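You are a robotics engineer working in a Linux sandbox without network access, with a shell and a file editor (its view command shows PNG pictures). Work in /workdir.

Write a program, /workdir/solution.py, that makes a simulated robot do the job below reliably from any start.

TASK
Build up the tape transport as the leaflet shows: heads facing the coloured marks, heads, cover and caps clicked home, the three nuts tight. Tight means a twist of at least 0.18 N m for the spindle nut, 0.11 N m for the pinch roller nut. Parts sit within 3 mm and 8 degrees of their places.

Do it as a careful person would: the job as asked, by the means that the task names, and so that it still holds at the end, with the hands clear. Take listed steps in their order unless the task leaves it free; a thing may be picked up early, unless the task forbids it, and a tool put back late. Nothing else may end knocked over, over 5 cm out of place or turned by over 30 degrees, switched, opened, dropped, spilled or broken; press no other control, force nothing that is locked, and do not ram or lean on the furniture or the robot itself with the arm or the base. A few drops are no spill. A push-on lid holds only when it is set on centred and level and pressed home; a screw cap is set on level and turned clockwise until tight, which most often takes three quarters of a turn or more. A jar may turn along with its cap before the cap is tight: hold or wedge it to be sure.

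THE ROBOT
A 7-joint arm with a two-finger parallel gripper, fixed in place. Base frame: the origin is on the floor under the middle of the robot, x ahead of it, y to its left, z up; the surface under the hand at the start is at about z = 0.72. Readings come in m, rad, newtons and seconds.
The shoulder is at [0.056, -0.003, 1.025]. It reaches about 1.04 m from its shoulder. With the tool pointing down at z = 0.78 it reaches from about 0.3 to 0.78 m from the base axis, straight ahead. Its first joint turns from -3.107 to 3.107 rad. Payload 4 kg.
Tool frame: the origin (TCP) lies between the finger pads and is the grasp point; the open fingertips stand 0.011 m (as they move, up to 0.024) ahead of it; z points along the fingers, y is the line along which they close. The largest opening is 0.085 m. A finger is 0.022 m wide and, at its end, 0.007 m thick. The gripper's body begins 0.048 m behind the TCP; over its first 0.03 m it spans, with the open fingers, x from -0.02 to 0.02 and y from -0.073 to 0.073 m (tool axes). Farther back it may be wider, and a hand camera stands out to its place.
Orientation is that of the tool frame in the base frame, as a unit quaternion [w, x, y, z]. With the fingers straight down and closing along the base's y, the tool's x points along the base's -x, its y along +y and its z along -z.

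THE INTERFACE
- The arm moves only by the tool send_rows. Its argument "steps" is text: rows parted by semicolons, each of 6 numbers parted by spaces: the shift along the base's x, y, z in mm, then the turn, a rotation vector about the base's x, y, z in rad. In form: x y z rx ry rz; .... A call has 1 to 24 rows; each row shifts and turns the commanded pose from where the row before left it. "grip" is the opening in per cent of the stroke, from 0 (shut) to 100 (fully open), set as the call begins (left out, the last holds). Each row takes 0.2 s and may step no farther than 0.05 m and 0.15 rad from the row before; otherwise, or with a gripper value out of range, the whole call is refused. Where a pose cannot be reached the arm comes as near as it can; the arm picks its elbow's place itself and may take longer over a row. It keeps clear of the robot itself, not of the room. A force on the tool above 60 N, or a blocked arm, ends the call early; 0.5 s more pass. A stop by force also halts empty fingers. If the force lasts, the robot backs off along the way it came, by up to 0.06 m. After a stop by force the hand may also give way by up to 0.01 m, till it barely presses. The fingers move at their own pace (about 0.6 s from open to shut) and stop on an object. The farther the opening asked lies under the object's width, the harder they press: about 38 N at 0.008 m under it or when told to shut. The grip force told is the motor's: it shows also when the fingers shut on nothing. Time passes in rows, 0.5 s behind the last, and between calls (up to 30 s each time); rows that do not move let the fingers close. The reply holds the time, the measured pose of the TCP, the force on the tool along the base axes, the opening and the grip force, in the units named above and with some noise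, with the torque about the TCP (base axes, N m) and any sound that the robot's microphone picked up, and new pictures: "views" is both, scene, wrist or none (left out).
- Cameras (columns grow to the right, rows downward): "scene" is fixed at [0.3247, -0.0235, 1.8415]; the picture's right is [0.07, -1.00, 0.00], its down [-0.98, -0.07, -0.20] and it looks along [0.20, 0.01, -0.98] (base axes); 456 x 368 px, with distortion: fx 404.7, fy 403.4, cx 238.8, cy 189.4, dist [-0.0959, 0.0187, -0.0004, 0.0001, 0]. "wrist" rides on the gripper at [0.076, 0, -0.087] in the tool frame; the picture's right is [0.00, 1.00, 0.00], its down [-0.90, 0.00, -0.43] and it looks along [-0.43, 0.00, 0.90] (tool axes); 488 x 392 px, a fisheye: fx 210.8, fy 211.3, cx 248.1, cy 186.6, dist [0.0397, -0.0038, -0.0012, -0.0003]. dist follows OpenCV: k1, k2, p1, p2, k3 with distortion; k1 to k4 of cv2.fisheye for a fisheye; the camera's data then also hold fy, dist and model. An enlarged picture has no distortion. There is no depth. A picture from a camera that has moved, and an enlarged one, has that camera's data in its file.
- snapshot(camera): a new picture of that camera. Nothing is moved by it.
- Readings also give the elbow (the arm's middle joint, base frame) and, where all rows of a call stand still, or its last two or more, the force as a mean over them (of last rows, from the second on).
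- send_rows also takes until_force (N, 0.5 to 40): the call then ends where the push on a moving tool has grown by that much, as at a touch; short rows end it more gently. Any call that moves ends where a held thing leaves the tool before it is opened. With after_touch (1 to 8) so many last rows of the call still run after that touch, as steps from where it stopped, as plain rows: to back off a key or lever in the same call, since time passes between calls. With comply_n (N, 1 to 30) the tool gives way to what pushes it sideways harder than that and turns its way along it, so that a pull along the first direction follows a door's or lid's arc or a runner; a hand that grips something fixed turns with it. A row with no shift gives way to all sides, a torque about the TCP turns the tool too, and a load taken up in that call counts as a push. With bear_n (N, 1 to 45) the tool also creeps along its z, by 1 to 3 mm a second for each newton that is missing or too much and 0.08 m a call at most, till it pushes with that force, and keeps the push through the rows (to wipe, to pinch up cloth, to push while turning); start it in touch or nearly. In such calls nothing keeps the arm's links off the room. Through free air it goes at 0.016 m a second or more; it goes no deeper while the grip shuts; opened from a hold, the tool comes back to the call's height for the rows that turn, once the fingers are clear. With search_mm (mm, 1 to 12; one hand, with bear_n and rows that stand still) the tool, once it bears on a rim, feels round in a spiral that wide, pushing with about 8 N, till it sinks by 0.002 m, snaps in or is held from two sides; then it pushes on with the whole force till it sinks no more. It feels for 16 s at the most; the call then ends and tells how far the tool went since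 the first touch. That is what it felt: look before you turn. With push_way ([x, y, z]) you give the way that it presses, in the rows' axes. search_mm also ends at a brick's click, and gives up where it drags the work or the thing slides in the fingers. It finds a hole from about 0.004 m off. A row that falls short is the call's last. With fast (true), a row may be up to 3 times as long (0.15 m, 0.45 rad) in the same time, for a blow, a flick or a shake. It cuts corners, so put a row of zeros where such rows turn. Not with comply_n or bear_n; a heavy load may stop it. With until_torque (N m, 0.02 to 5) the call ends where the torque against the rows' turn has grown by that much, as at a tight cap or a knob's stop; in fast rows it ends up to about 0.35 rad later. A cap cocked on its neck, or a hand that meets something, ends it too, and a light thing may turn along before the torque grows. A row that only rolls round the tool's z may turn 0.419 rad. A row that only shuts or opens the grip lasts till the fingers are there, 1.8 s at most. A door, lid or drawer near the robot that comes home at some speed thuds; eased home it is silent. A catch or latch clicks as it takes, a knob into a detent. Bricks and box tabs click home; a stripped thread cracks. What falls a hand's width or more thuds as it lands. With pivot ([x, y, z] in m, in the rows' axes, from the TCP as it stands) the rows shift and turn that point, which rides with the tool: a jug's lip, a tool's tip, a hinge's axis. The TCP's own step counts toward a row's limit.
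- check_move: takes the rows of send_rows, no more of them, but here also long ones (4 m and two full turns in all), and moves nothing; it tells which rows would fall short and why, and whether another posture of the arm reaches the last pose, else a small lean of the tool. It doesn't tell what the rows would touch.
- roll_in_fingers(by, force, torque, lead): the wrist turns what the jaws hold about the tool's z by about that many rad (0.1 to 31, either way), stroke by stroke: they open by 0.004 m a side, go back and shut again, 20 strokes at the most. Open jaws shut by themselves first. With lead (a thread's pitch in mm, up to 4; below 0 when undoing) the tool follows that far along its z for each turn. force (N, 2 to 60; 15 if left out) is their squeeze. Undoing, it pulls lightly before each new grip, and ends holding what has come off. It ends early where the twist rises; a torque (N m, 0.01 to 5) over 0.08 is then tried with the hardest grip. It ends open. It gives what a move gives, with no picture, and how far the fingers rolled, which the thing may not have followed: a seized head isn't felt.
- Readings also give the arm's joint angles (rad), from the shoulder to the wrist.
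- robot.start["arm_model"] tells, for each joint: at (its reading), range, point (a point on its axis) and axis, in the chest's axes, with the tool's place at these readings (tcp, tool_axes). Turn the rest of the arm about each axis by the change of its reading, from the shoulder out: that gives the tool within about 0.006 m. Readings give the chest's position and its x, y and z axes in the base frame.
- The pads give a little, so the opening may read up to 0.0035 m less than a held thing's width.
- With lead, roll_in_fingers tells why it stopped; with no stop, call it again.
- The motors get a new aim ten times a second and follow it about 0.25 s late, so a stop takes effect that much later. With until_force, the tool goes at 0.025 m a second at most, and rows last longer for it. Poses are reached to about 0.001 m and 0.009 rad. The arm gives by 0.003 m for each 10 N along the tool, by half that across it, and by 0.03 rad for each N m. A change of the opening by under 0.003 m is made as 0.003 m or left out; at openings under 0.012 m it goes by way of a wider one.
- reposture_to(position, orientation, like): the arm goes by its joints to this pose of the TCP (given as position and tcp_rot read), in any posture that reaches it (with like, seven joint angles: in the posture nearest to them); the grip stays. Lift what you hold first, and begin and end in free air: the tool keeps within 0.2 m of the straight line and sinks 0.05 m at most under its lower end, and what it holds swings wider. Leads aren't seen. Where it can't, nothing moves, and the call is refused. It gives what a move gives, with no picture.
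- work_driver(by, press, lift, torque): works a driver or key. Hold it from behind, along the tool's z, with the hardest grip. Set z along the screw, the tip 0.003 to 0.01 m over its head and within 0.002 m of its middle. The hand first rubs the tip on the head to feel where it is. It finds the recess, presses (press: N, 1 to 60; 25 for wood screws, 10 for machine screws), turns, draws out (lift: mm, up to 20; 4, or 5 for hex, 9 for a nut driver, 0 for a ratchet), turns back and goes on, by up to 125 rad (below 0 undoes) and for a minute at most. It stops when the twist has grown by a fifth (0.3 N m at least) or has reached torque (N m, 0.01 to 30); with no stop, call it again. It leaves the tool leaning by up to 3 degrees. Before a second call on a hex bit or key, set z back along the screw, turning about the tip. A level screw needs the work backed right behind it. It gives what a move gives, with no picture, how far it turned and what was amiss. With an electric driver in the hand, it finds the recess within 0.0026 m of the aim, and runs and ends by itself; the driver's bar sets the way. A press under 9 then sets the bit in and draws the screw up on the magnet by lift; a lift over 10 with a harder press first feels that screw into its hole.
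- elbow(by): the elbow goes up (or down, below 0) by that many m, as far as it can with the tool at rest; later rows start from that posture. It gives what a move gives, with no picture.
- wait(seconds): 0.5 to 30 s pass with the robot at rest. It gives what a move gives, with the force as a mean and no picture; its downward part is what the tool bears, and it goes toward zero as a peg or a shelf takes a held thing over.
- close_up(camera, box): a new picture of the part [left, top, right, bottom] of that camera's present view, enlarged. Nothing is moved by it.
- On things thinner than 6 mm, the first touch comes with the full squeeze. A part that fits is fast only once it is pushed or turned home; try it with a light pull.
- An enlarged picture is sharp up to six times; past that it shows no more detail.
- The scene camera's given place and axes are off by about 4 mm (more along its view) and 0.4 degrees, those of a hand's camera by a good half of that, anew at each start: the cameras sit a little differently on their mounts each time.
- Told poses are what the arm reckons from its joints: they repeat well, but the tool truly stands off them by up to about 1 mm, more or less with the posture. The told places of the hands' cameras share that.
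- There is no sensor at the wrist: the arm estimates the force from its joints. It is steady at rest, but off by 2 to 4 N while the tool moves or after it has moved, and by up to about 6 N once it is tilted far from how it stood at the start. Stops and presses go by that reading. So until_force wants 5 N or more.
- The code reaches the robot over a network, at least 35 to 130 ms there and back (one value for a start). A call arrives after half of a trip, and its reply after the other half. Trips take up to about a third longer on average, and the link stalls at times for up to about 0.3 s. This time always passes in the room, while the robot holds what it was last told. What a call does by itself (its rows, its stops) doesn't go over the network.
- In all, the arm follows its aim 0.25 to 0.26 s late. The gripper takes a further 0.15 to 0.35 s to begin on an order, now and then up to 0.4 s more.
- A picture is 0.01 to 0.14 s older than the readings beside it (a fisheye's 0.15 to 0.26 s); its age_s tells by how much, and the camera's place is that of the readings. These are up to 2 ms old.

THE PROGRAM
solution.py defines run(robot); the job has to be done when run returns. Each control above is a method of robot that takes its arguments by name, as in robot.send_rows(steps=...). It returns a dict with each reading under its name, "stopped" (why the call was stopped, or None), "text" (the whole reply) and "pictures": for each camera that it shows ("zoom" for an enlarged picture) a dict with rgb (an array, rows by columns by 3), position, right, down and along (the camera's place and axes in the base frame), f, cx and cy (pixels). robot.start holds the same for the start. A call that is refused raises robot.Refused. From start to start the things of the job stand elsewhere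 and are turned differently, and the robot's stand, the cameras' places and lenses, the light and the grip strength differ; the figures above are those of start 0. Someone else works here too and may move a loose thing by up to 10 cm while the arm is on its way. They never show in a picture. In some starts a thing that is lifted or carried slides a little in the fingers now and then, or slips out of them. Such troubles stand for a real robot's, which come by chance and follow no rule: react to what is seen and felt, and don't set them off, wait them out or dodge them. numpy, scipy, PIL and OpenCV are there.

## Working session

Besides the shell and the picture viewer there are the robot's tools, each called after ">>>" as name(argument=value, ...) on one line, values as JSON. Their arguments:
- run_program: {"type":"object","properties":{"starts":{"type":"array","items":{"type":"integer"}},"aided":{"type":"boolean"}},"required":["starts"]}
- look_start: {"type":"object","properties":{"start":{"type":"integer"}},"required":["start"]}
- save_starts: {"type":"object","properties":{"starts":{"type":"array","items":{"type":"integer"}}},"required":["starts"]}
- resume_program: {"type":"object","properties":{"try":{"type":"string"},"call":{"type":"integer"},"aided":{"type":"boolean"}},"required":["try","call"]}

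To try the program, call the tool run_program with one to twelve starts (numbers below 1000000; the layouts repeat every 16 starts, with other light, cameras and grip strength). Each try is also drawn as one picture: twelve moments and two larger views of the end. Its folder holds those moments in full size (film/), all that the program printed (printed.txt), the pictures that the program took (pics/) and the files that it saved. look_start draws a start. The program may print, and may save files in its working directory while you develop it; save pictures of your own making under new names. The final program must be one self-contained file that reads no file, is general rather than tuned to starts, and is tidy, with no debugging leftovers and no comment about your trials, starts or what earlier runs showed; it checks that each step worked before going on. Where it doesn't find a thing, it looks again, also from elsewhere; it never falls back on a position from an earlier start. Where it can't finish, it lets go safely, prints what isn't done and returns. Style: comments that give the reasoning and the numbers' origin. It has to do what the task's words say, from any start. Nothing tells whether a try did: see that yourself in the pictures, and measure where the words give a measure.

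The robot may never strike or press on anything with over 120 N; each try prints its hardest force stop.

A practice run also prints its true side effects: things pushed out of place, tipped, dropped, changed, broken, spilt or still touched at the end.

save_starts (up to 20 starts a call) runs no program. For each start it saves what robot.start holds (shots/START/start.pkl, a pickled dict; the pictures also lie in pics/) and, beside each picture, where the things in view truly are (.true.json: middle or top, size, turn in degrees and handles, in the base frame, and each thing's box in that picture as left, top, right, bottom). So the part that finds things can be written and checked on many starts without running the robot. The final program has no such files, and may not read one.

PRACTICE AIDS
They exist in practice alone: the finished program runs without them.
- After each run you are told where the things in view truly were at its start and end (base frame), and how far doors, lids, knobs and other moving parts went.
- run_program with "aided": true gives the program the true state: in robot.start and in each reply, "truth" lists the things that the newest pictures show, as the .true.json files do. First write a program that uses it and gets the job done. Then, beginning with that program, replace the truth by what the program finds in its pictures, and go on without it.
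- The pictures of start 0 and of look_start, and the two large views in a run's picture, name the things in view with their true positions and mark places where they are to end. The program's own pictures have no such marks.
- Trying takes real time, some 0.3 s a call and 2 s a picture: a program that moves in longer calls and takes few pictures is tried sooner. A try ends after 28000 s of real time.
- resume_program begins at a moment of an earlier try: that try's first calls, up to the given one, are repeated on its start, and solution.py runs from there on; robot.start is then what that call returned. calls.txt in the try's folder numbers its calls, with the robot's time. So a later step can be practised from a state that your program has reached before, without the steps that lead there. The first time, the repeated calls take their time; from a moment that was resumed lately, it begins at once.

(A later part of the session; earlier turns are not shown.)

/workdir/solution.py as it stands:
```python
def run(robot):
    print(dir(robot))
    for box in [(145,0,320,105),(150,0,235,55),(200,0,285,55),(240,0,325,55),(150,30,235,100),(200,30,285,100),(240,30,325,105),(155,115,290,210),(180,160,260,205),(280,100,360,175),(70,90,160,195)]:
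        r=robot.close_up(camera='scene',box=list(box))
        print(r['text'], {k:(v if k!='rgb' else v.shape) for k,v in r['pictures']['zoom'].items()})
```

View /workdir/v/a.png

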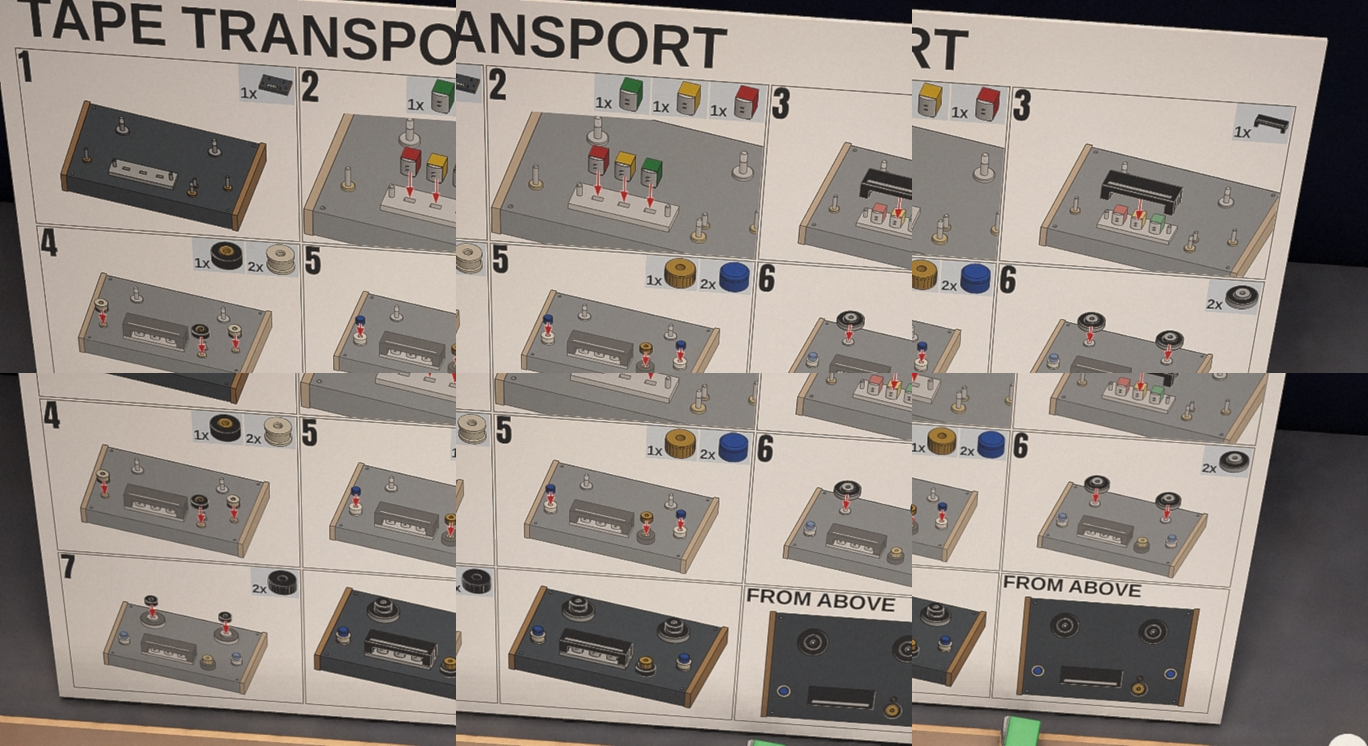

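View /workdir/v/b.png

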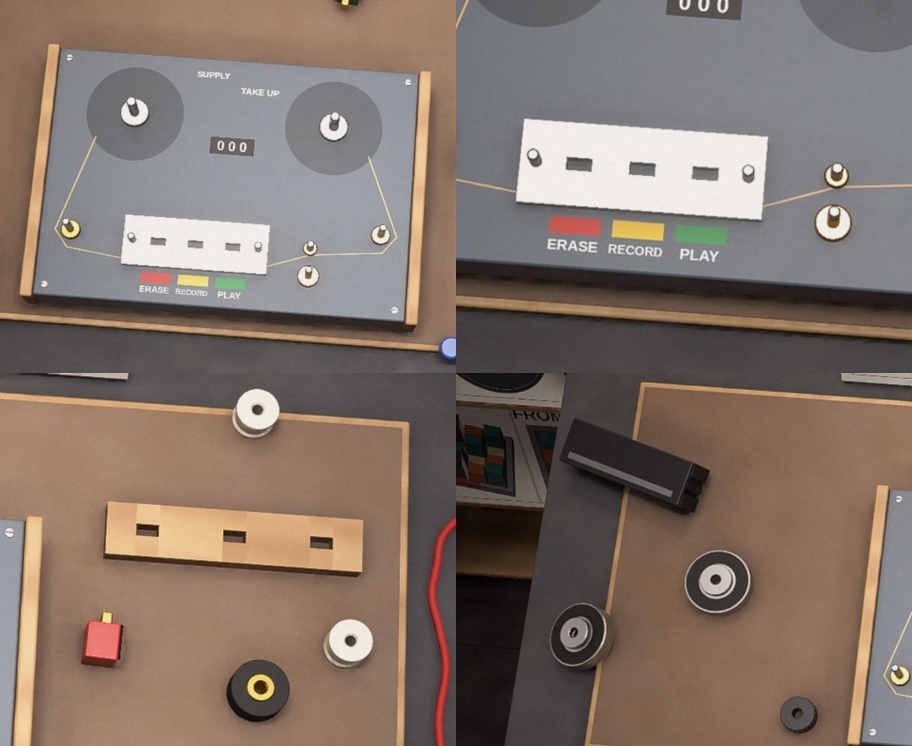

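```bash
cd /workdir; python3 -c "
import json,collections
D=collections.defaultdict(list)
for s in range(16):
    seen=set()
    for c in ['scene','wrist']:
        t=json.load(open(f'shots/{s}/pics/000_{c}.true.json'))
        for th in t['things']:
            k=(th['name'],tuple(th['centre']))
            if k in seen: continue
            seen.add(k); D[th['name']].append((s,th))
for n,l in D.items():
    print(n,len(l),l[0][1]['size'], set(k for s,t in l for k in t))
    if 'plug' in n: continue
    print('   '+' | '.join(f\"{s}:{t['centre'][0]:.2f},{t['centre'][1]:.2f},{t['foot_top_z'][0]*1000:.0f} y{t['yaw']:.0f} t{t['tilt']}\" for s,t in l))
"
```

```text
reel table 32 [0.054, 0.054, 0.016] {'name', 'yaw', 'tilt', 'box', 'size', 'foot_top_z', 'centre'}
   0:0.65,0.33,732 y32 t0 | 0:0.60,0.43,718 y-166 t18 | 1:0.73,0.04,732 y130 t0 | 1:0.59,0.11,732 y-48 t0 | 2:0.76,0.43,732 y88 t0 | 2:0.55,0.48,716 y-52 t19 | 3:0.78,0.31,716 y118 t24 | 3:0.59,0.33,732 y-31 t0 | 4:0.77,0.47,732 y150 t0 | 4:0.71,0.56,732 y-92 t0 | 5:0.51,0.47,718 y103 t27 | 5:0.69,0.35,732 y-92 t0 | 6:0.61,0.27,732 y-90 t0 | 6:0.62,0.44,718 y112 t17 | 7:0.61,0.27,732 y-90 t0 | 7:0.60,0.38,732 y-122 t0 | 8:0.60,0.42,716 y58 t25 | 8:0.46,0.44,717 y-140 t17 | 9:0.61,0.37,732 y-90 t0 | 9:0.58,0.52,732 y116 t0 | 10:0.61,0.47,732 y-90 t0 | 10:0.61,0.63,716 y-39 t20 | 11:0.61,0.27,732 y-90 t0 | 11:0.59,0.44,719 y175 t17 | 12:0.64,0.36,732 y143 t0 | 12:0.67,0.53,719 y-175 t23 | 13:0.61,0.45,732 y3 t0 | 13:0.60,0.56,732 y20 t0 | 14:0.61,0.47,732 y-90 t0 | 14:0.63,0.60,732 y115 t0 | 15:0.66,0.37,732 y-90 t0 | 15:0.65,0.47,732 y46 t0
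guide roller 32 [0.025, 0.025, 0.016] {'name', 'yaw', 'tilt', 'box', 'size', 'foot_top_z', 'centre'}
   0:0.68,-0.30,732 y-179 t0 | 0:0.82,-0.24,732 y-68 t0 | 1:0.60,-0.37,732 y-90 t0 | 1:0.49,-0.55,732 y60 t4 | 2:0.62,-0.22,732 y-44 t0 | 2:0.57,-0.30,718 y171 t41 | 3:0.74,-0.33,732 y38 t0 | 3:0.69,-0.33,732 y-114 t0 | 4:0.60,-0.02,732 y-90 t0 | 4:0.75,-0.15,732 y-72 t0 | 5:0.58,-0.28,732 y-145 t0 | 5:0.65,-0.18,732 y-90 t0 | 6:0.63,-0.25,732 y170 t0 | 6:0.72,-0.33,732 y0 t0 | 7:0.65,-0.26,732 y-57 t0 | 7:0.71,-0.34,732 y138 t0 | 8:0.60,-0.17,732 y-90 t0 | 8:0.60,-0.28,732 y10 t0 | 9:0.60,-0.20,732 y15 t0 | 9:0.73,-0.14,732 y164 t0 | 10:0.67,-0.15,722 y-146 t9 | 10:0.80,-0.11,717 y-93 t90 | 11:0.50,-0.35,720 y167 t37 | 11:0.44,-0.33,717 y133 t41 | 12:0.60,-0.07,732 y-90 t0 | 12:0.73,-0.19,732 y-39 t0 | 13:0.48,-0.18,732 y62 t0 | 13:0.78,-0.12,716 y124 t42 | 14:0.60,-0.15,717 y-60 t40 | 14:0.54,-0.15,717 y-27 t40 | 15:0.65,-0.12,732 y-93 t0 | 15:0.67,-0.21,732 y-135 t0
pinch roller 16 [0.034, 0.034, 0.016] {'name', 'yaw', 'tilt', 'box', 'size', 'foot_top_z', 'centre'}
   0:0.65,-0.25,732 y-8 t0 | 1:0.77,-0.55,716 y13 t38 | 2:0.75,-0.26,732 y3 t0 | 3:0.59,-0.23,732 y88 t0 | 4:0.62,-0.20,722 y-151 t16 | 5:0.79,-0.28,732 y-19 t0 | 6:0.65,-0.33,732 y-116 t0 | 7:0.60,-0.21,732 y-101 t0 | 8:0.69,-0.34,732 y-127 t0 | 9:0.76,-0.20,732 y-14 t0 | 10:0.55,-0.15,726 y-100 t14 | 11:0.59,-0.30,732 y125 t0 | 12:0.63,-0.15,732 y111 t0 | 13:0.57,-0.18,732 y16 t0 | 14:0.66,-0.15,719 y-125 t23 | 15:0.79,-0.15,732 y-59 t0
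erase head 16 [0.018, 0.023, 0.029] {'name', 'yaw', 'tilt', 'box', 'size', 'foot_top_z', 'centre'}
   0:0.67,-0.16,732 y-79 t90 | 1:0.64,-0.36,732 y-166 t90 | 2:0.73,-0.01,732 y101 t90 | 3:0.75,0.08,732 y-46 t90 | 4:0.73,0.06,732 y-53 t90 | 5:0.79,-0.00,732 y72 t90 | 6:0.76,-0.19,732 y-135 t90 | 7:0.76,-0.16,732 y-109 t90 | 8:0.64,-0.16,732 y-162 t90 | 9:0.76,-0.05,732 y-107 t90 | 10:0.72,0.22,732 y-12 t90 | 11:0.62,-0.18,732 y72 t90 | 12:0.76,-0.02,732 y97 t90 | 13:0.72,0.10,732 y79 t90 | 14:0.75,-0.01,732 y-140 t90 | 15:0.71,-0.05,732 y-24 t90
record head 16 [0.018, 0.023, 0.029] {'name', 'yaw', 'tilt', 'box', 'size', 'foot_top_z', 'centre'}
   0:0.50,-0.35,720 y-98 t90 | 1:0.58,-0.55,720 y-90 t133 | 2:0.76,-0.21,732 y172 t90 | 3:0.69,-0.29,735 y-90 t0 | 4:0.52,-0.18,732 y-74 t90 | 5:0.81,-0.20,732 y-117 t90 | 6:0.75,-0.26,732 y-90 t90 | 7:0.77,-0.29,732 y-60 t90 | 8:0.75,-0.29,732 y-82 t90 | 9:0.71,-0.23,732 y-102 t90 | 10:0.62,-0.10,732 y-147 t90 | 11:0.73,-0.31,732 y-70 t90 | 12:0.47,-0.24,732 y-87 t90 | 13:0.65,-0.17,732 y133 t90 | 14:0.75,-0.09,732 y-103 t90 | 15:0.56,-0.25,721 y-90 t90
play head 16 [0.018, 0.023, 0.029] {'name', 'yaw', 'tilt', 'box', 'size', 'foot_top_z', 'centre'}
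   0:0.81,-0.05,732 y-101 t90 | 1:0.73,-0.36,732 y-155 t90 | 2:0.64,-0.14,732 y2 t90 | 3:0.61,-0.16,732 y104 t90 | 4:0.71,0.16,732 y82 t90 | 5:0.78,-0.09,732 y-61 t90 | 6:0.62,-0.18,732 y46 t90 | 7:0.74,0.00,732 y-42 t90 | 8:0.71,-0.03,732 y-128 t90 | 9:0.73,-0.00,732 y-50 t90 | 10:0.74,0.06,732 y-47 t90 | 11:0.74,-0.17,732 y-20 t90 | 12:0.80,-0.13,720 y-2 t90 | 13:0.73,0.00,732 y-77 t90 | 14:0.66,-0.01,732 y7 t90 | 15:0.77,-0.04,732 y97 t90
head cover 16 [0.116, 0.038, 0.029] {'name', 'yaw', 'tilt', 'box', 'size', 'foot_top_z', 'centre'}
   0:0.74,0.41,720 y-109 t14 | 1:0.73,0.16,732 y-9 t0 | 2:0.70,0.36,732 y-90 t0 | 3:0.68,0.42,720 y-88 t12 | 4:0.64,0.43,732 y40 t0 | 5:0.79,0.43,732 y-79 t0 | 6:0.69,0.28,732 y-81 t0 | 7:0.75,0.32,732 y95 t0 | 8:0.71,0.38,732 y-78 t0 | 9:0.71,0.47,732 y55 t0 | 10:0.72,0.49,732 y-87 t0 | 11:0.72,0.33,732 y106 t0 | 12:0.78,0.43,720 y161 t11 | 13:0.73,0.43,732 y-111 t0 | 14:0.71,0.49,732 y136 t0 | 15:0.84,0.43,720 y8 t9
spindle nut 32 [0.028, 0.028, 0.013] {'name', 'yaw', 'tilt', 'box', 'size', 'foot_top_z', 'centre'}
   0:0.54,0.25,732 y127 t0 | 0:0.42,0.38,720 y-29 t0 | 1:0.45,0.08,717 y74 t41 | 1:0.48,0.17,732 y-160 t0 | 2:0.55,0.36,732 y-5 t0 | 2:0.49,0.40,732 y-171 t0 | 3:0.34,0.18,720 y142 t0 | 3:0.48,0.37,732 y127 t0 | 4:0.55,0.43,732 y119 t0 | 4:0.48,0.54,732 y83 t0 | 5:0.47,0.33,720 y-67 t0 | 5:0.53,0.40,732 y17 t0 | 6:0.41,0.24,720 y108 t0 | 6:0.58,0.36,732 y102 t0 | 7:0.46,0.27,732 y149 t0 | 7:0.51,0.40,732 y150 t0 | 8:0.40,0.25,720 y14 t0 | 8:0.59,0.25,732 y175 t0 | 9:0.46,0.39,732 y-112 t0 | 9:0.49,0.46,732 y32 t0 | 10:0.45,0.46,718 y-78 t40 | 10:0.49,0.58,732 y-173 t0 | 11:0.44,0.28,719 y11 t31 | 11:0.55,0.35,732 y153 t0 | 12:0.55,0.38,732 y-5 t0 | 12:0.44,0.49,717 y44 t28 | 13:0.55,0.39,732 y-151 t0 | 13:0.47,0.50,732 y22 t0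 | 14:0.55,0.50,732 y-39 t0 | 14:0.56,0.56,732 y-89 t0 | 15:0.52,0.38,732 y-134 t0 | 15:0.49,0.49,717 y-131 t32
roller cap 32 [0.018, 0.018, 0.012] {'name', 'yaw', 'tilt', 'box', 'size', 'foot_top_z', 'centre'}
   0:0.51,-0.15,732 y51 t0 | 0:0.43,-0.21,720 y91 t0 | 1:0.46,-0.37,732 y7 t0 | 1:0.53,-0.41,732 y-110 t0 | 2:0.51,-0.21,732 y62 t0 | 2:0.32,-0.16,720 y-164 t0 | 3:0.49,-0.21,732 y155 t0 | 3:0.47,-0.29,732 y-50 t0 | 4:0.42,-0.07,720 y85 t0 | 4:0.48,-0.01,732 y89 t0 | 5:0.43,-0.23,720 y-84 t0 | 5:0.52,-0.10,732 y147 t0 | 6:0.48,-0.17,732 y32 t0 | 6:0.38,-0.25,720 y87 t0 | 7:0.51,-0.26,732 y127 t0 | 7:0.46,-0.23,732 y47 t0 | 8:0.40,-0.17,720 y-160 t0 | 8:0.53,-0.28,732 y-34 t0 | 9:0.48,-0.06,732 y142 t0 | 9:0.49,-0.13,732 y22 t0 | 10:0.47,-0.03,732 y-75 t0 | 10:0.44,-0.11,720 y-113 t0 | 11:0.48,-0.18,732 y-118 t0 | 11:0.42,-0.26,720 y180 t0 | 12:0.34,-0.14,720 y30 t0 | 12:0.44,-0.17,720 y110 t0 | 13:0.46,-0.04,732 y-61 t0 | 13:0.46,-0.12,732 y-163 t0 | 14:0.48,-0.11,732 y-6 t0 | 14:0.46,0.04,732 y87 t0 | 15:0.49,-0.18,720 y58 t0 | 15:0.51,-0.10,732 y-58 t0
pinch roller nut 16 [0.023, 0.023, 0.013] {'name', 'yaw', 'tilt', 'box', 'size', 'foot_top_z', 'centre'}
   0:0.53,-0.31,732 y88 t0 | 1:0.48,-0.49,732 y106 t0 | 2:0.39,-0.11,720 y144 t0 | 3:0.44,-0.23,720 y-177 t0 | 4:0.56,-0.08,732 y-172 t0 | 5:0.49,-0.15,720 y77 t0 | 6:0.52,-0.28,732 y170 t0 | 7:0.35,-0.28,720 y137 t0 | 8:0.44,-0.26,718 y-160 t42 | 9:0.55,-0.14,732 y102 t0 | 10:0.52,0.00,732 y55 t0 | 11:0.55,-0.18,732 y-1 t0 | 12:0.38,-0.08,720 y174 t0 | 13:0.50,-0.05,732 y144 t0 | 14:0.56,0.03,732 y-77 t0 | 15:0.61,-0.18,732 y-53 t0
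red synthesiser plug 7 [0.014, 0.014, 0.076] {'name', 'yaw', 'tilt', 'box', 'size', 'foot_top_z', 'centre'}
tape transport 11 [0.32, 0.214, 0.071] {'name', 'yaw', 'tilt', 'box', 'size', 'foot_top_z', 'centre'}
   1:0.57,-0.16,732 y-90 t0 | 2:0.57,0.09,732 y-90 t0 | 3:0.57,0.04,732 y-90 t0 | 4:0.57,0.19,732 y-90 t0 | 6:0.57,0.04,732 y-90 t0 | 8:0.57,0.04,732 y-90 t0 | 11:0.57,0.04,732 y-90 t0 | 12:0.57,0.14,732 y-90 t0 | 13:0.57,0.19,732 y-90 t0 | 14:0.57,0.24,732 y-90 t0 | 15:0.62,0.14,732 y-90 t0
brown work board 10 [0.76, 0.32, 0.022] {'name', 'yaw', 'tilt', 'box', 'size', 'foot_top_z', 'centre'}
   1:0.61,-0.16,720 y-90 t0 | 2:0.61,0.09,720 y-90 t0 | 3:0.61,0.04,720 y-90 t0 | 4:0.61,0.19,720 y-90 t0 | 6:0.61,0.04,720 y-90 t0 | 8:0.61,0.04,720 y-90 t0 | 11:0.61,0.04,720 y-90 t0 | 12:0.61,0.14,720 y-90 t0 | 13:0.61,0.19,720 y-90 t0 | 14:0.61,0.24,720 y-90 t0
```

View /workdir/v/g2.png

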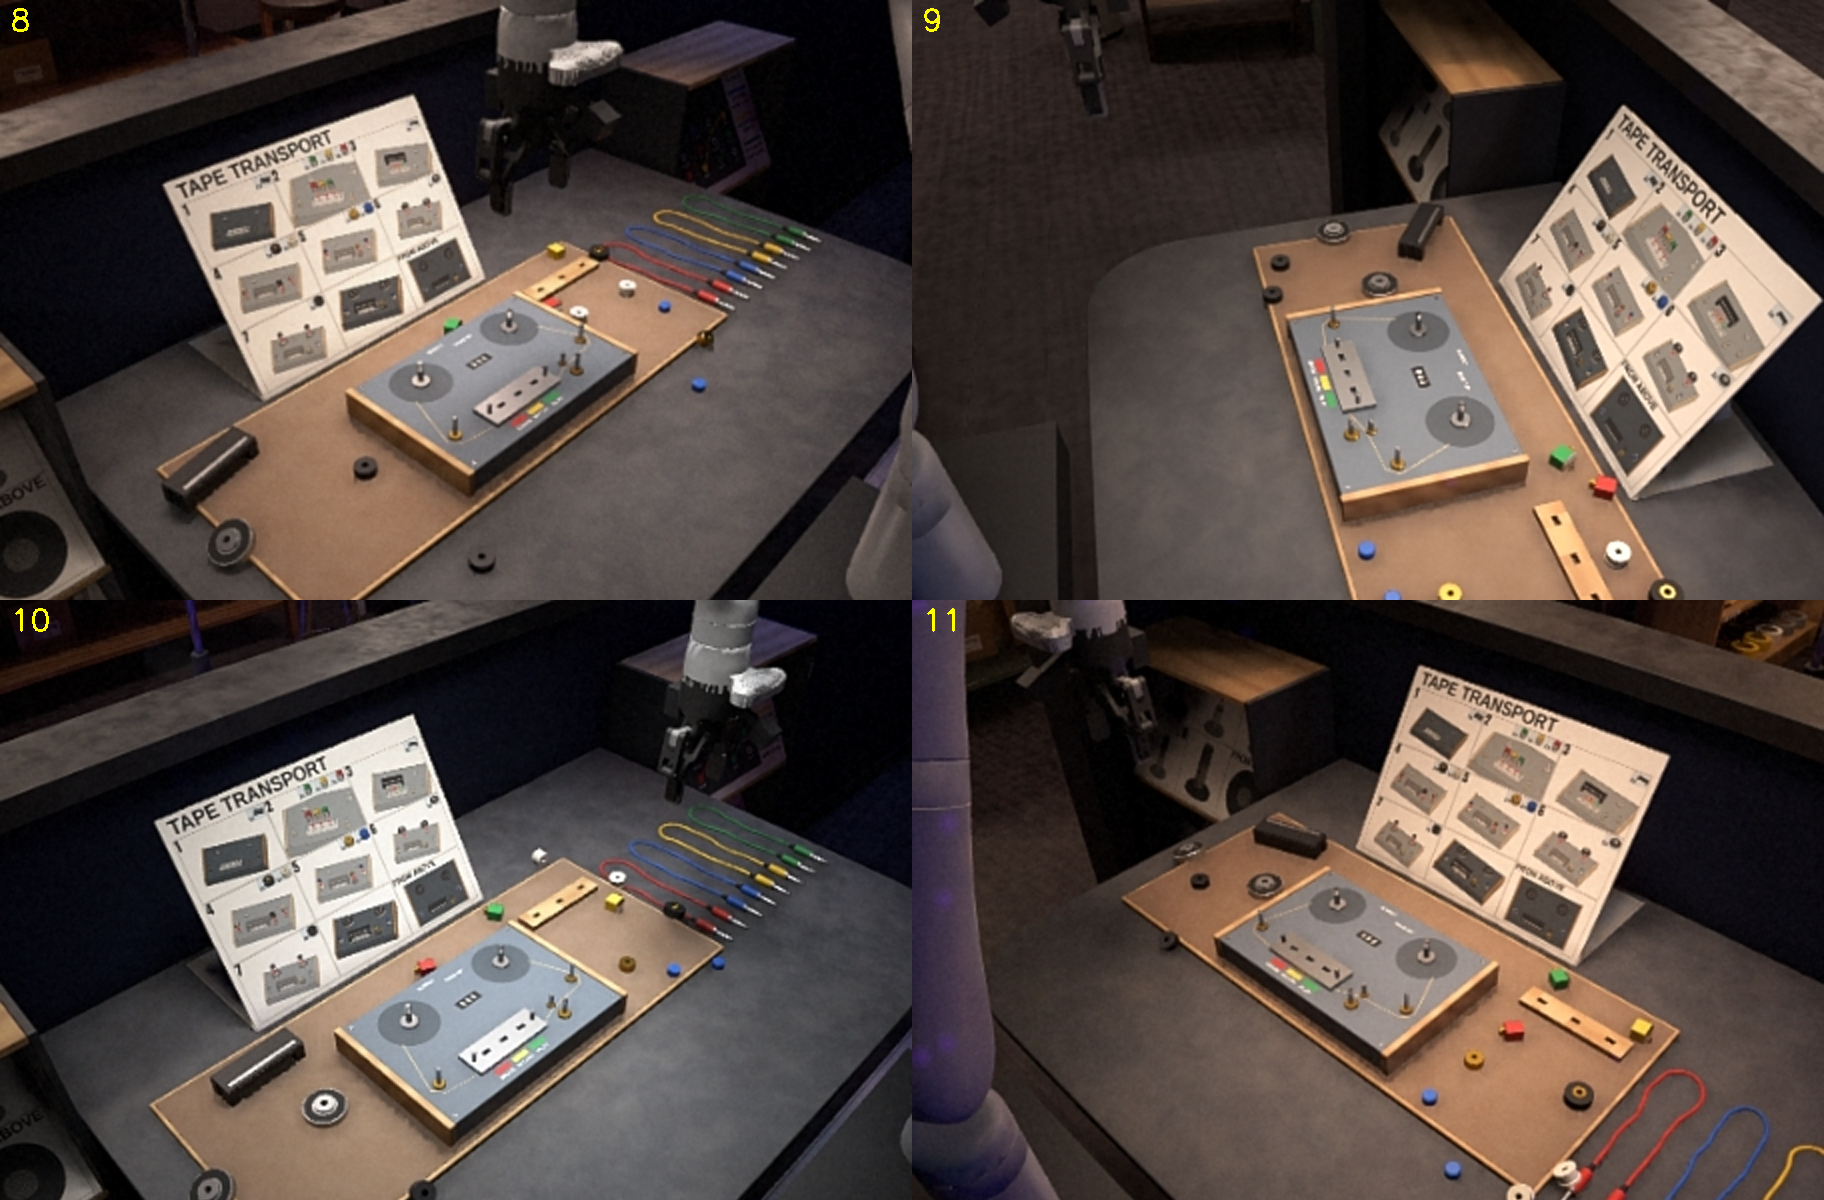

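View /workdir/v/g3.png

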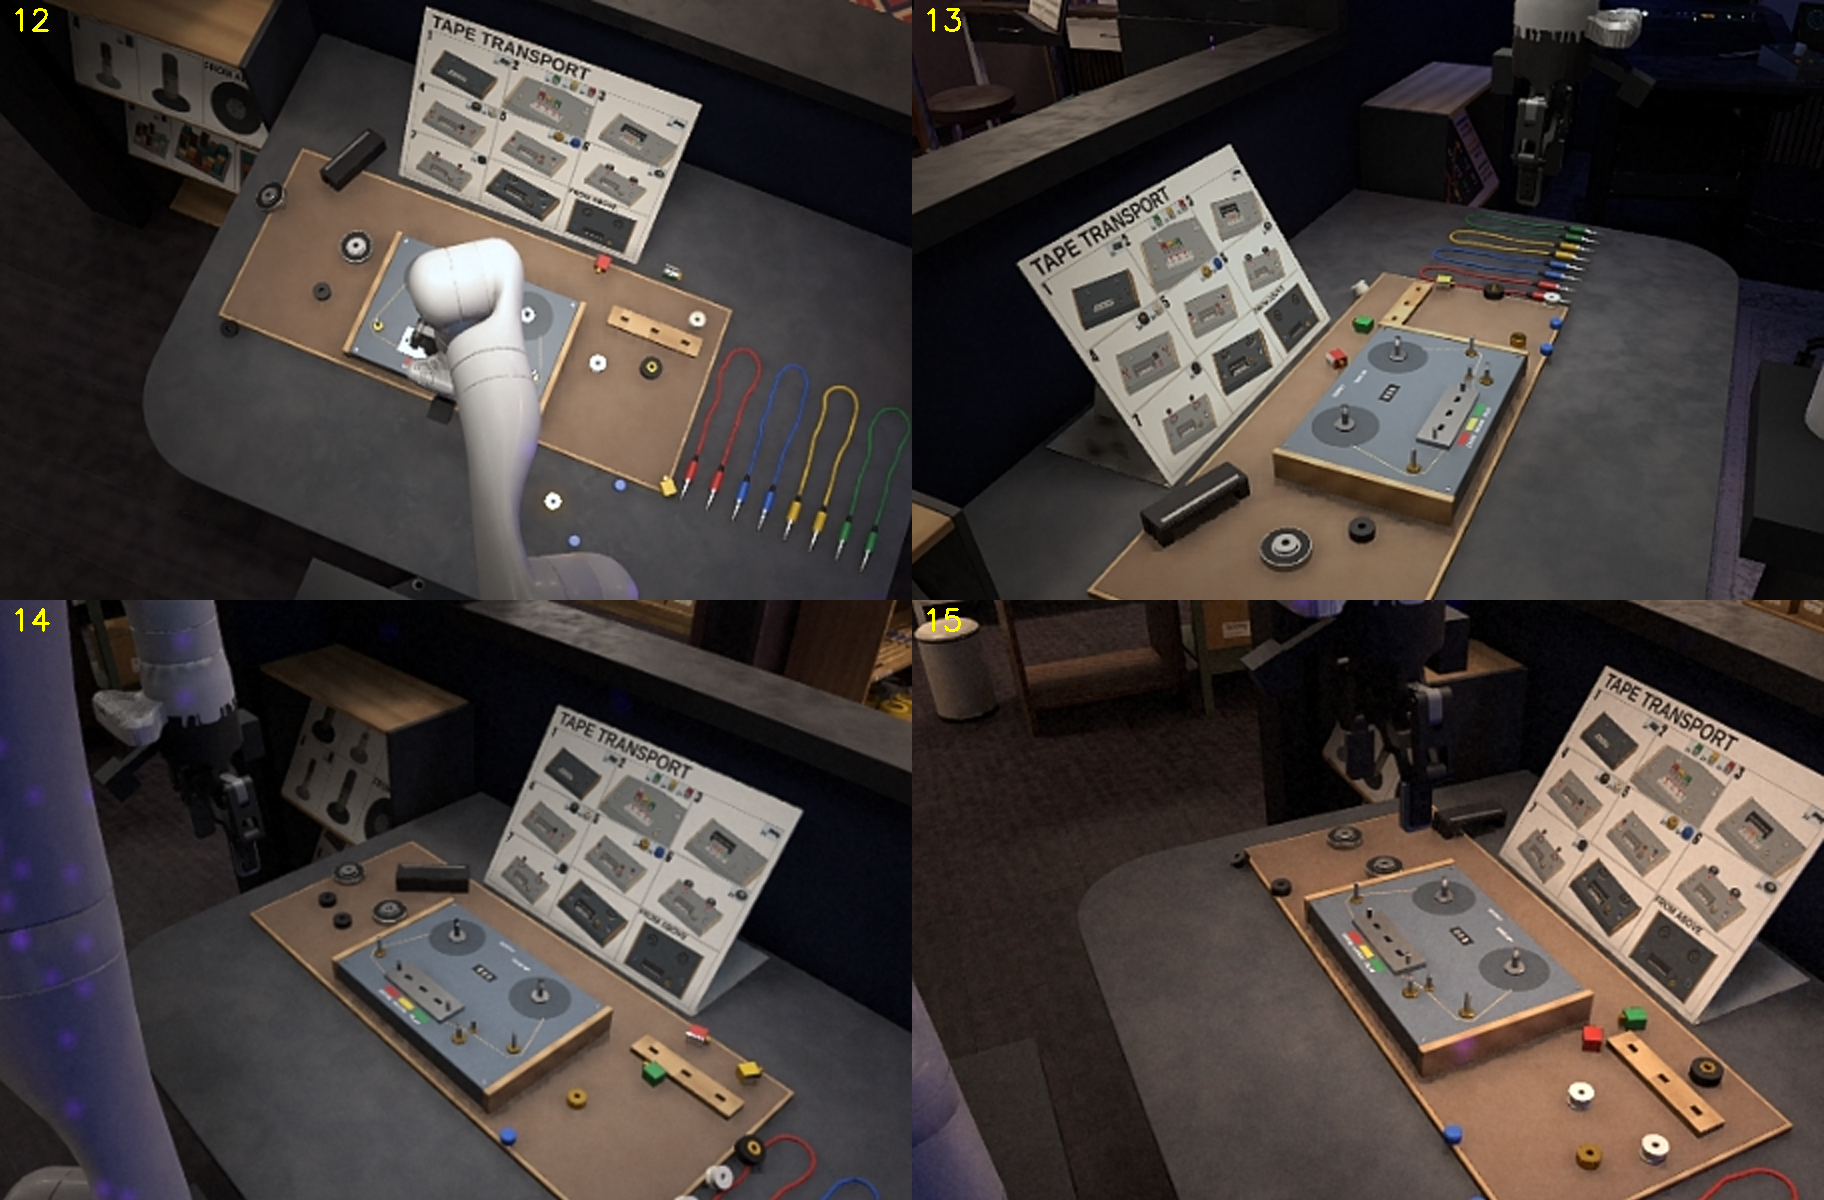

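```bash
cd /workdir; mkdir -p dev
cat > dev/base.py <<'E'
import numpy as np, pickle, time, os
from scipy.spatial.transform import Rotation as Rot
def rv(v): return Rot.from_rotvec(v).as_matrix()
DOWN=np.diag([-1.,1,-1])
def yawR(a): return rv([0,0,a])@DOWN
class Arm:
    def __init__(s,robot):
        s.r=robot; s.log=[]; s.take(robot.start)
    def take(s,o):
        s.o=o; s.p=np.array(o['position']); q=o['tcp_rot']; s.R=Rot.from_quat([q[1],q[2],q[3],q[0]]).as_matrix(); s.q=np.array(o['joint angles']); return o
    def rows(s,rows,**k):
        t=time.time()
        o=s.r.send_rows(steps='; '.join(' '.join('%.5f'%x for x in r) for r in rows),**k)
        s.take(o); print('rows',len(rows),k,'->',o['position'],o['tcp_rot'],o['contact_force'],o['gripper_width'],o['stopped'],'t',o['time'],'real %.1f'%(time.time()-t)); return o
    def go(s,p,R=None,turn=None,step=.04,**k):
        d=np.array(p)-s.p
        w=np.zeros(3) if R is None else Rot.from_matrix(R@s.R.T).as_rotvec()
        if turn is not None: w=np.array(turn)
        n=max(1,int(np.ceil(max(np.linalg.norm(d)/step,np.linalg.norm(w)/.14))))
        rows=[list(d*1000/n)+list(w/n)]*n
        for i in range(0,n,24): o=s.rows(rows[i:i+24],**k)
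        return o
    def shot(s,name,box=None,cam='wrist'):
        t=time.time()
        o=s.r.snapshot(camera=cam) if box is None else s.r.close_up(camera=cam,box=[int(b) for b in box])
        p=o['pictures'][cam if box is None else 'zoom']
        print('shot',name,box,o['text'][:100],p['f'],p['cx'],p['cy'],p['position'],p['along'],p['rgb'].shape,'real %.1f'%(time.time()-t))
        s.log.append((name,p,s.p.copy(),s.R.copy(),o.get('truth'),s.q.copy())); return o
    def save(s): pickle.dump(s.log,open('log.pkl','wb'))
E
cat dev/base.py > solution.py; cat >> solution.py <<'E'
def run(robot):
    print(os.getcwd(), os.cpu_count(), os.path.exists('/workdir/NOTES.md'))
    a=Arm(robot)
    print(str(robot.start['truth'])[:600])
    o=a.go([0.55,-0.1,1.0],yawR(np.pi/2))
    print(o['text']); print(o.keys())
    o=a.shot('hi'); print(o.keys()); print([t for t in o['truth'] if 'tape' in t['name'] or 'board' in t['name']] if isinstance(o['truth'],list) else o['truth'].keys())
    a.shot('hi_z',[124,90,372,290])
    a.shot('hi_z2',[20,20,468,372])
    a.go([0.57,0.05,0.88],yawR(np.pi/2),grip=40)
    a.shot('mid')
    a.shot('mid_z',[150,110,350,270])
    a.shot('mid_z2',[208,154,289,219])
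    a.shot('mid_z3',[108,54,189,119])
    for i in range(4):
        a.rows([[0,0,0,0,0,0]])
    a.rows([[0.3,0,0,0,0,0]]);a.rows([[0.3,0,0,0,0,0]]);a.rows([[0.3,0,0,0,0,0]]);a.rows([[-0.3,0,0,0,0,0]]);a.rows([[-0.3,0,0,0,0,0]])
    print(robot.check_move(steps='300 0 0 0 0 0; 0 0 -100 0 0 0')['text'])
    a.save()
E
```

```text
(no output)
```

>>> run_program(starts=[0], aided=true)

```text
start 0: the program ran to its end; ended at 12 s after 19 calls; force stops 0; side effects: none; picture: runs/004_start0/film.png
truly, at the start (base frame, m): reel table middle [0.648, 0.327, 0.74], turned 32.0 degrees; guide roller middle [0.678, -0.303, 0.74], turned -179.0 degrees; reel table middle [0.596, 0.435, 0.736], turned -166.0 degrees; guide roller middle [0.816, -0.245, 0.74], turned -68.0 degrees; pinch roller middle [0.646, -0.252, 0.74], turned -8.0 degrees; erase head middle [0.67, -0.162, 0.741], turned -79.0 degrees; record head middle [0.498, -0.351, 0.729], turned -98.0 degrees; play head middle [0.809, -0.046, 0.741], turned -101.0 degrees; head cover middle [0.742, 0.408, 0.745], turned -109.0 degrees; spindle nut middle [0.543, 0.248, 0.738], turned 127.0 degrees; roller cap middle [0.505, -0.151, 0.738], turned 51.0 degrees; spindle nut middle [0.422, 0.38, 0.727], turned -29.0 degrees; roller cap middle [0.43, -0.213, 0.726], turned 91.0 degrees; pinch roller nut middle [0.53, -0.311, 0.738], turned 88.0 degrees; red synthesiser plug middle [0.541, -0.364, 0.727], turned -90.0 degrees; red synthesiser plug middle [0.541, -0.406, 0.727], turned -90.0 degrees
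truly, at the end (base frame, m): reel table middle [0.648, 0.327, 0.74], turned 32.0 degrees; guide roller middle [0.678, -0.303, 0.74], turned -179.0 degrees; reel table middle [0.596, 0.435, 0.736], turned -166.0 degrees; guide roller middle [0.816, -0.245, 0.74], turned -68.0 degrees; pinch roller middle [0.646, -0.252, 0.74], turned -8.0 degrees; erase head middle [0.67, -0.162, 0.741], turned -79.0 degrees; record head middle [0.498, -0.351, 0.729], turned -98.0 degrees; play head middle [0.809, -0.046, 0.741], turned -101.0 degrees; head cover middle [0.742, 0.408, 0.745], turned -109.0 degrees; spindle nut middle [0.543, 0.248, 0.738], turned 127.0 degrees; roller cap middle [0.505, -0.151, 0.738], turned 51.0 degrees; spindle nut middle [0.422, 0.38, 0.727], turned -29.0 degrees; roller cap middle [0.43, -0.213, 0.726], turned 91.0 degrees; pinch roller nut middle [0.53, -0.311, 0.738], turned 88.0 degrees; tape transport middle [0.623, 0.04, 0.767], turned -90.0 degrees; brown work board middle [0.663, 0.04, 0.731], turned -90.0 degrees
e': 'brown work board', 'centre': [0.663, 0.04, 0.731], 'size': [0.76, 0.32, 0.022], 'yaw': -90.0, 'tilt': 0, 'foot_top_z': [0.72, 0.742]}]
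shot hi_z [124, 90, 372, 290] 1.62 times; it has an f, cx and cy of its own 340.9 244.1 236.0 [ 0.5513 -0.1753  1.0864] [-0.0013  0.4326 -0.9016] (488, 488, 3) real 0.5
shot hi_z2 [20, 20, 468, 372] 0.54 times; it has an f, cx and cy of its own 113.8 243.8 243.8 [ 0.5512 -0.1754  1.0863] [-0.0011  0.4328 -0.9015] (488, 488, 3) real 0.4
rows 5 {'grip': 40} -> [0.5696, 0.0495, 0.8801] [0.001, 0.707, -0.707, 0.001] [0.7, -0.6, -0.7] 0.0344 None t 5.1 real 0.7
shot mid None taken 210.8 248.1 186.6 [ 0.5697 -0.0266  0.9678] [-4.000e-04  4.288e-01 -9.034e-01] (392, 488, 3) real 0.6
shot mid_z [150, 110, 350, 270] 2.16 times; it has an f, cx and cy of its own 455.4 238.6 234.8 [ 0.5696 -0.0268  0.9678] [-3.000e-04  4.290e-01 -9.033e-01] (488, 488, 3) real 0.4
shot mid_z2 [208, 154, 289, 219] 5.92 times; it has an f, cx and cy of its own 1246.9 241.3 244.6 [ 0.5696 -0.0269  0.9678] [-1.000e-04  4.293e-01 -9.032e-01] (488, 488, 3) real 0.4
shot mid_z3 [108, 54, 189, 119] 3.86 times; it has an f, cx and cy of its own 813.5 728.7 725.5 [ 0.5696 -0.027   0.9678] [ 0.      0.4294 -0.9031] (488, 488, 3) real 0.4
rows 1 {} -> [0.5696, 0.049, 0.8804] [0.001, 0.707, -0.707, 0.001] [0.9, -0.5, -0.9] 0.0344 None t 6.1 real 0.2
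rows 1 {} -> [0.5696, 0.049, 0.8803] [0.001, 0.707, -0.707, 0.001] [0.8, -0.3, -0.7] 0.0344 None t 6.8 real 0.2
rows 1 {} -> [0.5696, 0.049, 0.8803] [0.001, 0.707, -0.707, 0.001] [0.5, -0.4, -0.8] 0.0344 None t 7.6 real 0.2
rows 1 {} -> [0.5696, 0.049, 0.8803] [0.001, 0.707, -0.707, 0.001] [0.8, -0.8, -0.8] 0.0344 None t 8.3 real 0.2
rows 1 {} -> [0.5696, 0.049, 0.8803] [0.001, 0.707, -0.707, 0.001] [0.5, -0.5, -0.7] 0.0344 None t 9.1 real 0.2
rows 1 {} -> [0.5705, 0.049, 0.8803] [0.001, 0.707, -0.707, 0.001] [0.6, -0.5, -0.9] 0.0344 None t 9.9 real 0.2
rows 1 {} -> [0.5705, 0.049, 0.8802] [0.001, 0.707, -0.707, 0.001] [0.5, -0.7, -0.7] 0.0344 None t 10.6 real 0.2
rows 1 {} -> [0.5706, 0.049, 0.8803] [0.001, 0.707, -0.707, 0.001] [0.5, -0.7, -0.9] 0.0344 None t 11.4 real 0.3
rows 1 {} -> [0.5694, 0.0493, 0.8801] [0.001, 0.707, -0.707, 0.0] [1.0, -0.7, -0.3] 0.0344 None t 12.1 real 0.2
would fall short: row 1, 2 (row 1: joint 4 at its end (1 is at the shoulder); short by 0.092 m and 0.0 rad; no clear posture reaches the last pose from here; it does with the tool turned by [0.0, -0.524, 0.0] rad about the base axes)
```

```bash
cd /workdir; ls runs/004_start0 runs/004_start0/pics | head -40; head -c 3800 runs/004_start0/printed.txt; cat > dev/sheet.py <<'E'
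import sys,pickle,cv2,numpy as np
def sheet(ims,cols,out,size=None,labels=None):
    H=max(i.shape[0] for i in ims); W=max(i.shape[1] for i in ims)
    L=[]
    for k,i in enumerate(ims):
        c=np.zeros((H,W,3),np.uint8); c[:i.shape[0],:i.shape[1]]=i
        if size: c=cv2.resize(c,(size,int(size*H/W)),interpolation=cv2.INTER_AREA if size<W else cv2.INTER_CUBIC)
        if labels: cv2.putText(c,str(labels[k]),(3,14),0,.45,(0,255,255),1)
        L.append(c)
    while len(L)%cols: L.append(L[0]*0)
    cv2.imwrite(out,np.vstack([np.hstack(L[i:i+cols]) for i in range(0,len(L),cols)]))
if __name__=='__main__':
    log=pickle.load(open(sys.argv[1]+'/log.pkl','rb'))
    sel=log if len(sys.argv)<5 else [log[int(i)] for i in sys.argv[4].split(',')]
    sheet([l[1]['rgb'][:,:,::-1] for l in sel],int(sys.argv[2]),'v/a.png',int(sys.argv[3]) or None,[l[0] for l in sel])
E
python3 dev/sheet.py runs/004_start0 3 0 0,1,3,4,5,6
```

```text
runs/004_start0:
calls.txt
film
film.png
log.pkl
pics
printed.txt
solution.py

runs/004_start0/pics:
000_scene.json
000_scene.png
000_wrist.json
000_wrist.png
002_wrist.json
002_wrist.png
003_zoom.json
003_zoom.png
004_zoom.json
004_zoom.png
007_wrist.json
007_wrist.png
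008_zoom.json
008_zoom.png
009_zoom.json
009_zoom.png
010_zoom.json
010_zoom.png
/workdir/runs/004_start0 2 True
[{'name': 'reel table', 'centre': [0.648, 0.327, 0.74], 'size': [0.054, 0.054, 0.016], 'yaw': 32.0, 'tilt': 0, 'foot_top_z': [0.732, 0.748]}, {'name': 'guide roller', 'centre': [0.678, -0.303, 0.74], 'size': [0.025, 0.025, 0.016], 'yaw': -179.0, 'tilt': 0, 'foot_top_z': [0.732, 0.748]}, {'name': 'reel table', 'centre': [0.596, 0.435, 0.736], 'size': [0.054, 0.054, 0.016], 'yaw': -166.0, 'tilt': 18, 'foot_top_z': [0.718, 0.753]}, {'name': 'guide roller', 'centre': [0.816, -0.245, 0.74], 'size': [0.025, 0.025, 0.016], 'yaw': -68.0, 'tilt': 0, 'foot_top_z': [0.732, 0.748]}, {'name': 'pinch roller
rows 12 {} -> [0.551, -0.0989, 0.9989] [0.0, 0.708, -0.706, -0.001] [1.4, 0.4, -0.1] 0.0852 None t 3.1 real 1.1
time: 3.1
position: [0.551, -0.0989, 0.9989]
tcp_rot: [0.0, 0.708, -0.706, -0.001]
contact_force: [1.4, 0.4, -0.1]
wrist_torque: [-0.19, 0.03, 0.15]
gripper_width: 0.0852
grasp_force: 0.0
joint angles: [-0.443, 0.529, -0.403, 1.347, 0.204, 1.307, -1.531]
elbow: [0.247, -0.096, 1.3891]
joints allow a turn about the tool's z of: [1.745, -5.236]
chest position: [0.0, -0.0001, 1.0249]
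chest axes: [[1.0, 0.0, 0.0], [0.0, 1.0, 0.0], [0.0, 0.0, 1.0]]
dict_keys(['stopped', 'text', 'time', 'position', 'tcp_rot', 'contact_force', 'wrist_torque', 'gripper_width', 'grasp_force', 'joint angles', 'elbow', "joints allow a turn about the tool's z of", 'chest position', 'chest axes', 'truth', 'pictures'])
shot hi None taken 210.8 248.1 186.6 [ 0.5514 -0.1752  1.0864] [-0.0014  0.4326 -0.9016] (392, 488, 3) real 0.7
dict_keys(['stopped', 'text', 'taken', 'truth', 'pictures'])
[{'name': 'tape transport', 'centre': [0.623, 0.04, 0.767], 'size': [0.32, 0.214, 0.071], 'yaw': -90.0, 'tilt': 0, 'foot_top_z': [0.732, 0.803]}, {'name': 'brown work board', 'centre': [0.663, 0.04, 0.731], 'size': [0.76, 0.32, 0.022], 'yaw': -90.0, 'tilt': 0, 'foot_top_z': [0.72, 0.742]}]
shot hi_z [124, 90, 372, 290] 1.62 times; it has an f, cx and cy of its own 340.9 244.1 236.0 [ 0.5513 -0.1753  1.0864] [-0.0013  0.4326 -0.9016] (488, 488, 3) real 0.5
shot hi_z2 [20, 20, 468, 372] 0.54 times; it has an f, cx and cy of its own 113.8 243.8 243.8 [ 0.5512 -0.1754  1.0863] [-0.0011  0.4328 -0.9015] (488, 488, 3) real 0.4
rows 5 {'grip': 40} -> [0.5696, 0.0495, 0.8801] [0.001, 0.707, -0.707, 0.001] [0.7, -0.6, -0.7] 0.0344 None t 5.1 real 0.7
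shot mid None taken 210.8 248.1 186.6 [ 0.5697 -0.0266  0.9678] [-4.000e-04  4.288e-01 -9.034e-01] (392, 488, 3) real 0.6
shot mid_z [150, 110, 350, 270] 2.16 times; it has an f, cx and cy of its own 455.4 238.6 234.8 [ 0.5696 -0.0268  0.9678] [-3.000e-04  4.290e-01 -9.033e-01] (488, 488, 3) real 0.4
shot mid_z2 [208, 154, 289, 219] 5.92 times; it has an f, cx and cy of its own 1246.9 241.3 244.6 [ 0.5696 -0.0269  0.9678] [-1.000e-04  4.293e-01 -9.032e-01] (488, 488, 3) real 0.4
shot mid_z3 [108, 54, 189, 119] 3.86 times; it has an f, cx and cy of its own 813.5 728.7 725.5 [ 0.5696 -0.027   0.9678] [ 0.      0.4294 -0.9031] (488, 488, 3) real 0.4
rows 1 {} -> [0.5696, 0.049, 0.8804] [0.001, 0.707, -0.707, 0.001] [0.9, -0.5, -0.9] 0.0344 None t 6.1 real 0.2
rows 1 {} -> [0.5696, 0.049, 0.8803] [0.001, 0.707, -0.707, 0.001] [0.8, -0.3, -0.7] 0.0344 None t 6.8 real 0.2
rows 1 {} -> [0.5696, 0.049, 0.8803] [0.001, 0.707, -0.707, 0.001] [0.5, -0.4, -0.8] 0.0344 None t 7.6 real 0.2
rows 1 {} -> [0.5696, 0.049, 0.8803] [0.001, 0.707, -0.707, 0.001] [0.8, -0.8, -0.8] 0.0344 None t 8.3 real 0.2
rows 1 {} -> [0.5696, 0.049, 0.8803] [0.001, 0.707, -0.707, 0.001] [0.5, -0.5, -0.7] 0.0344 None t 9.1 real 0.2
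rows 1 {} -> [0.5705, 0.049, 0.8803] [0.001, 0.707, -0.707, 0.001] [0.6, -0.5, -0.9] 0.0344 None t 9.9 real 0.2
rows 1 {} -> [0.5705, 0.049, 0.8802] [0.001, 0.707, -0.707, 0.001] [0.5, -0.7, -0.7] 0.0344 None t 10.6 r
```

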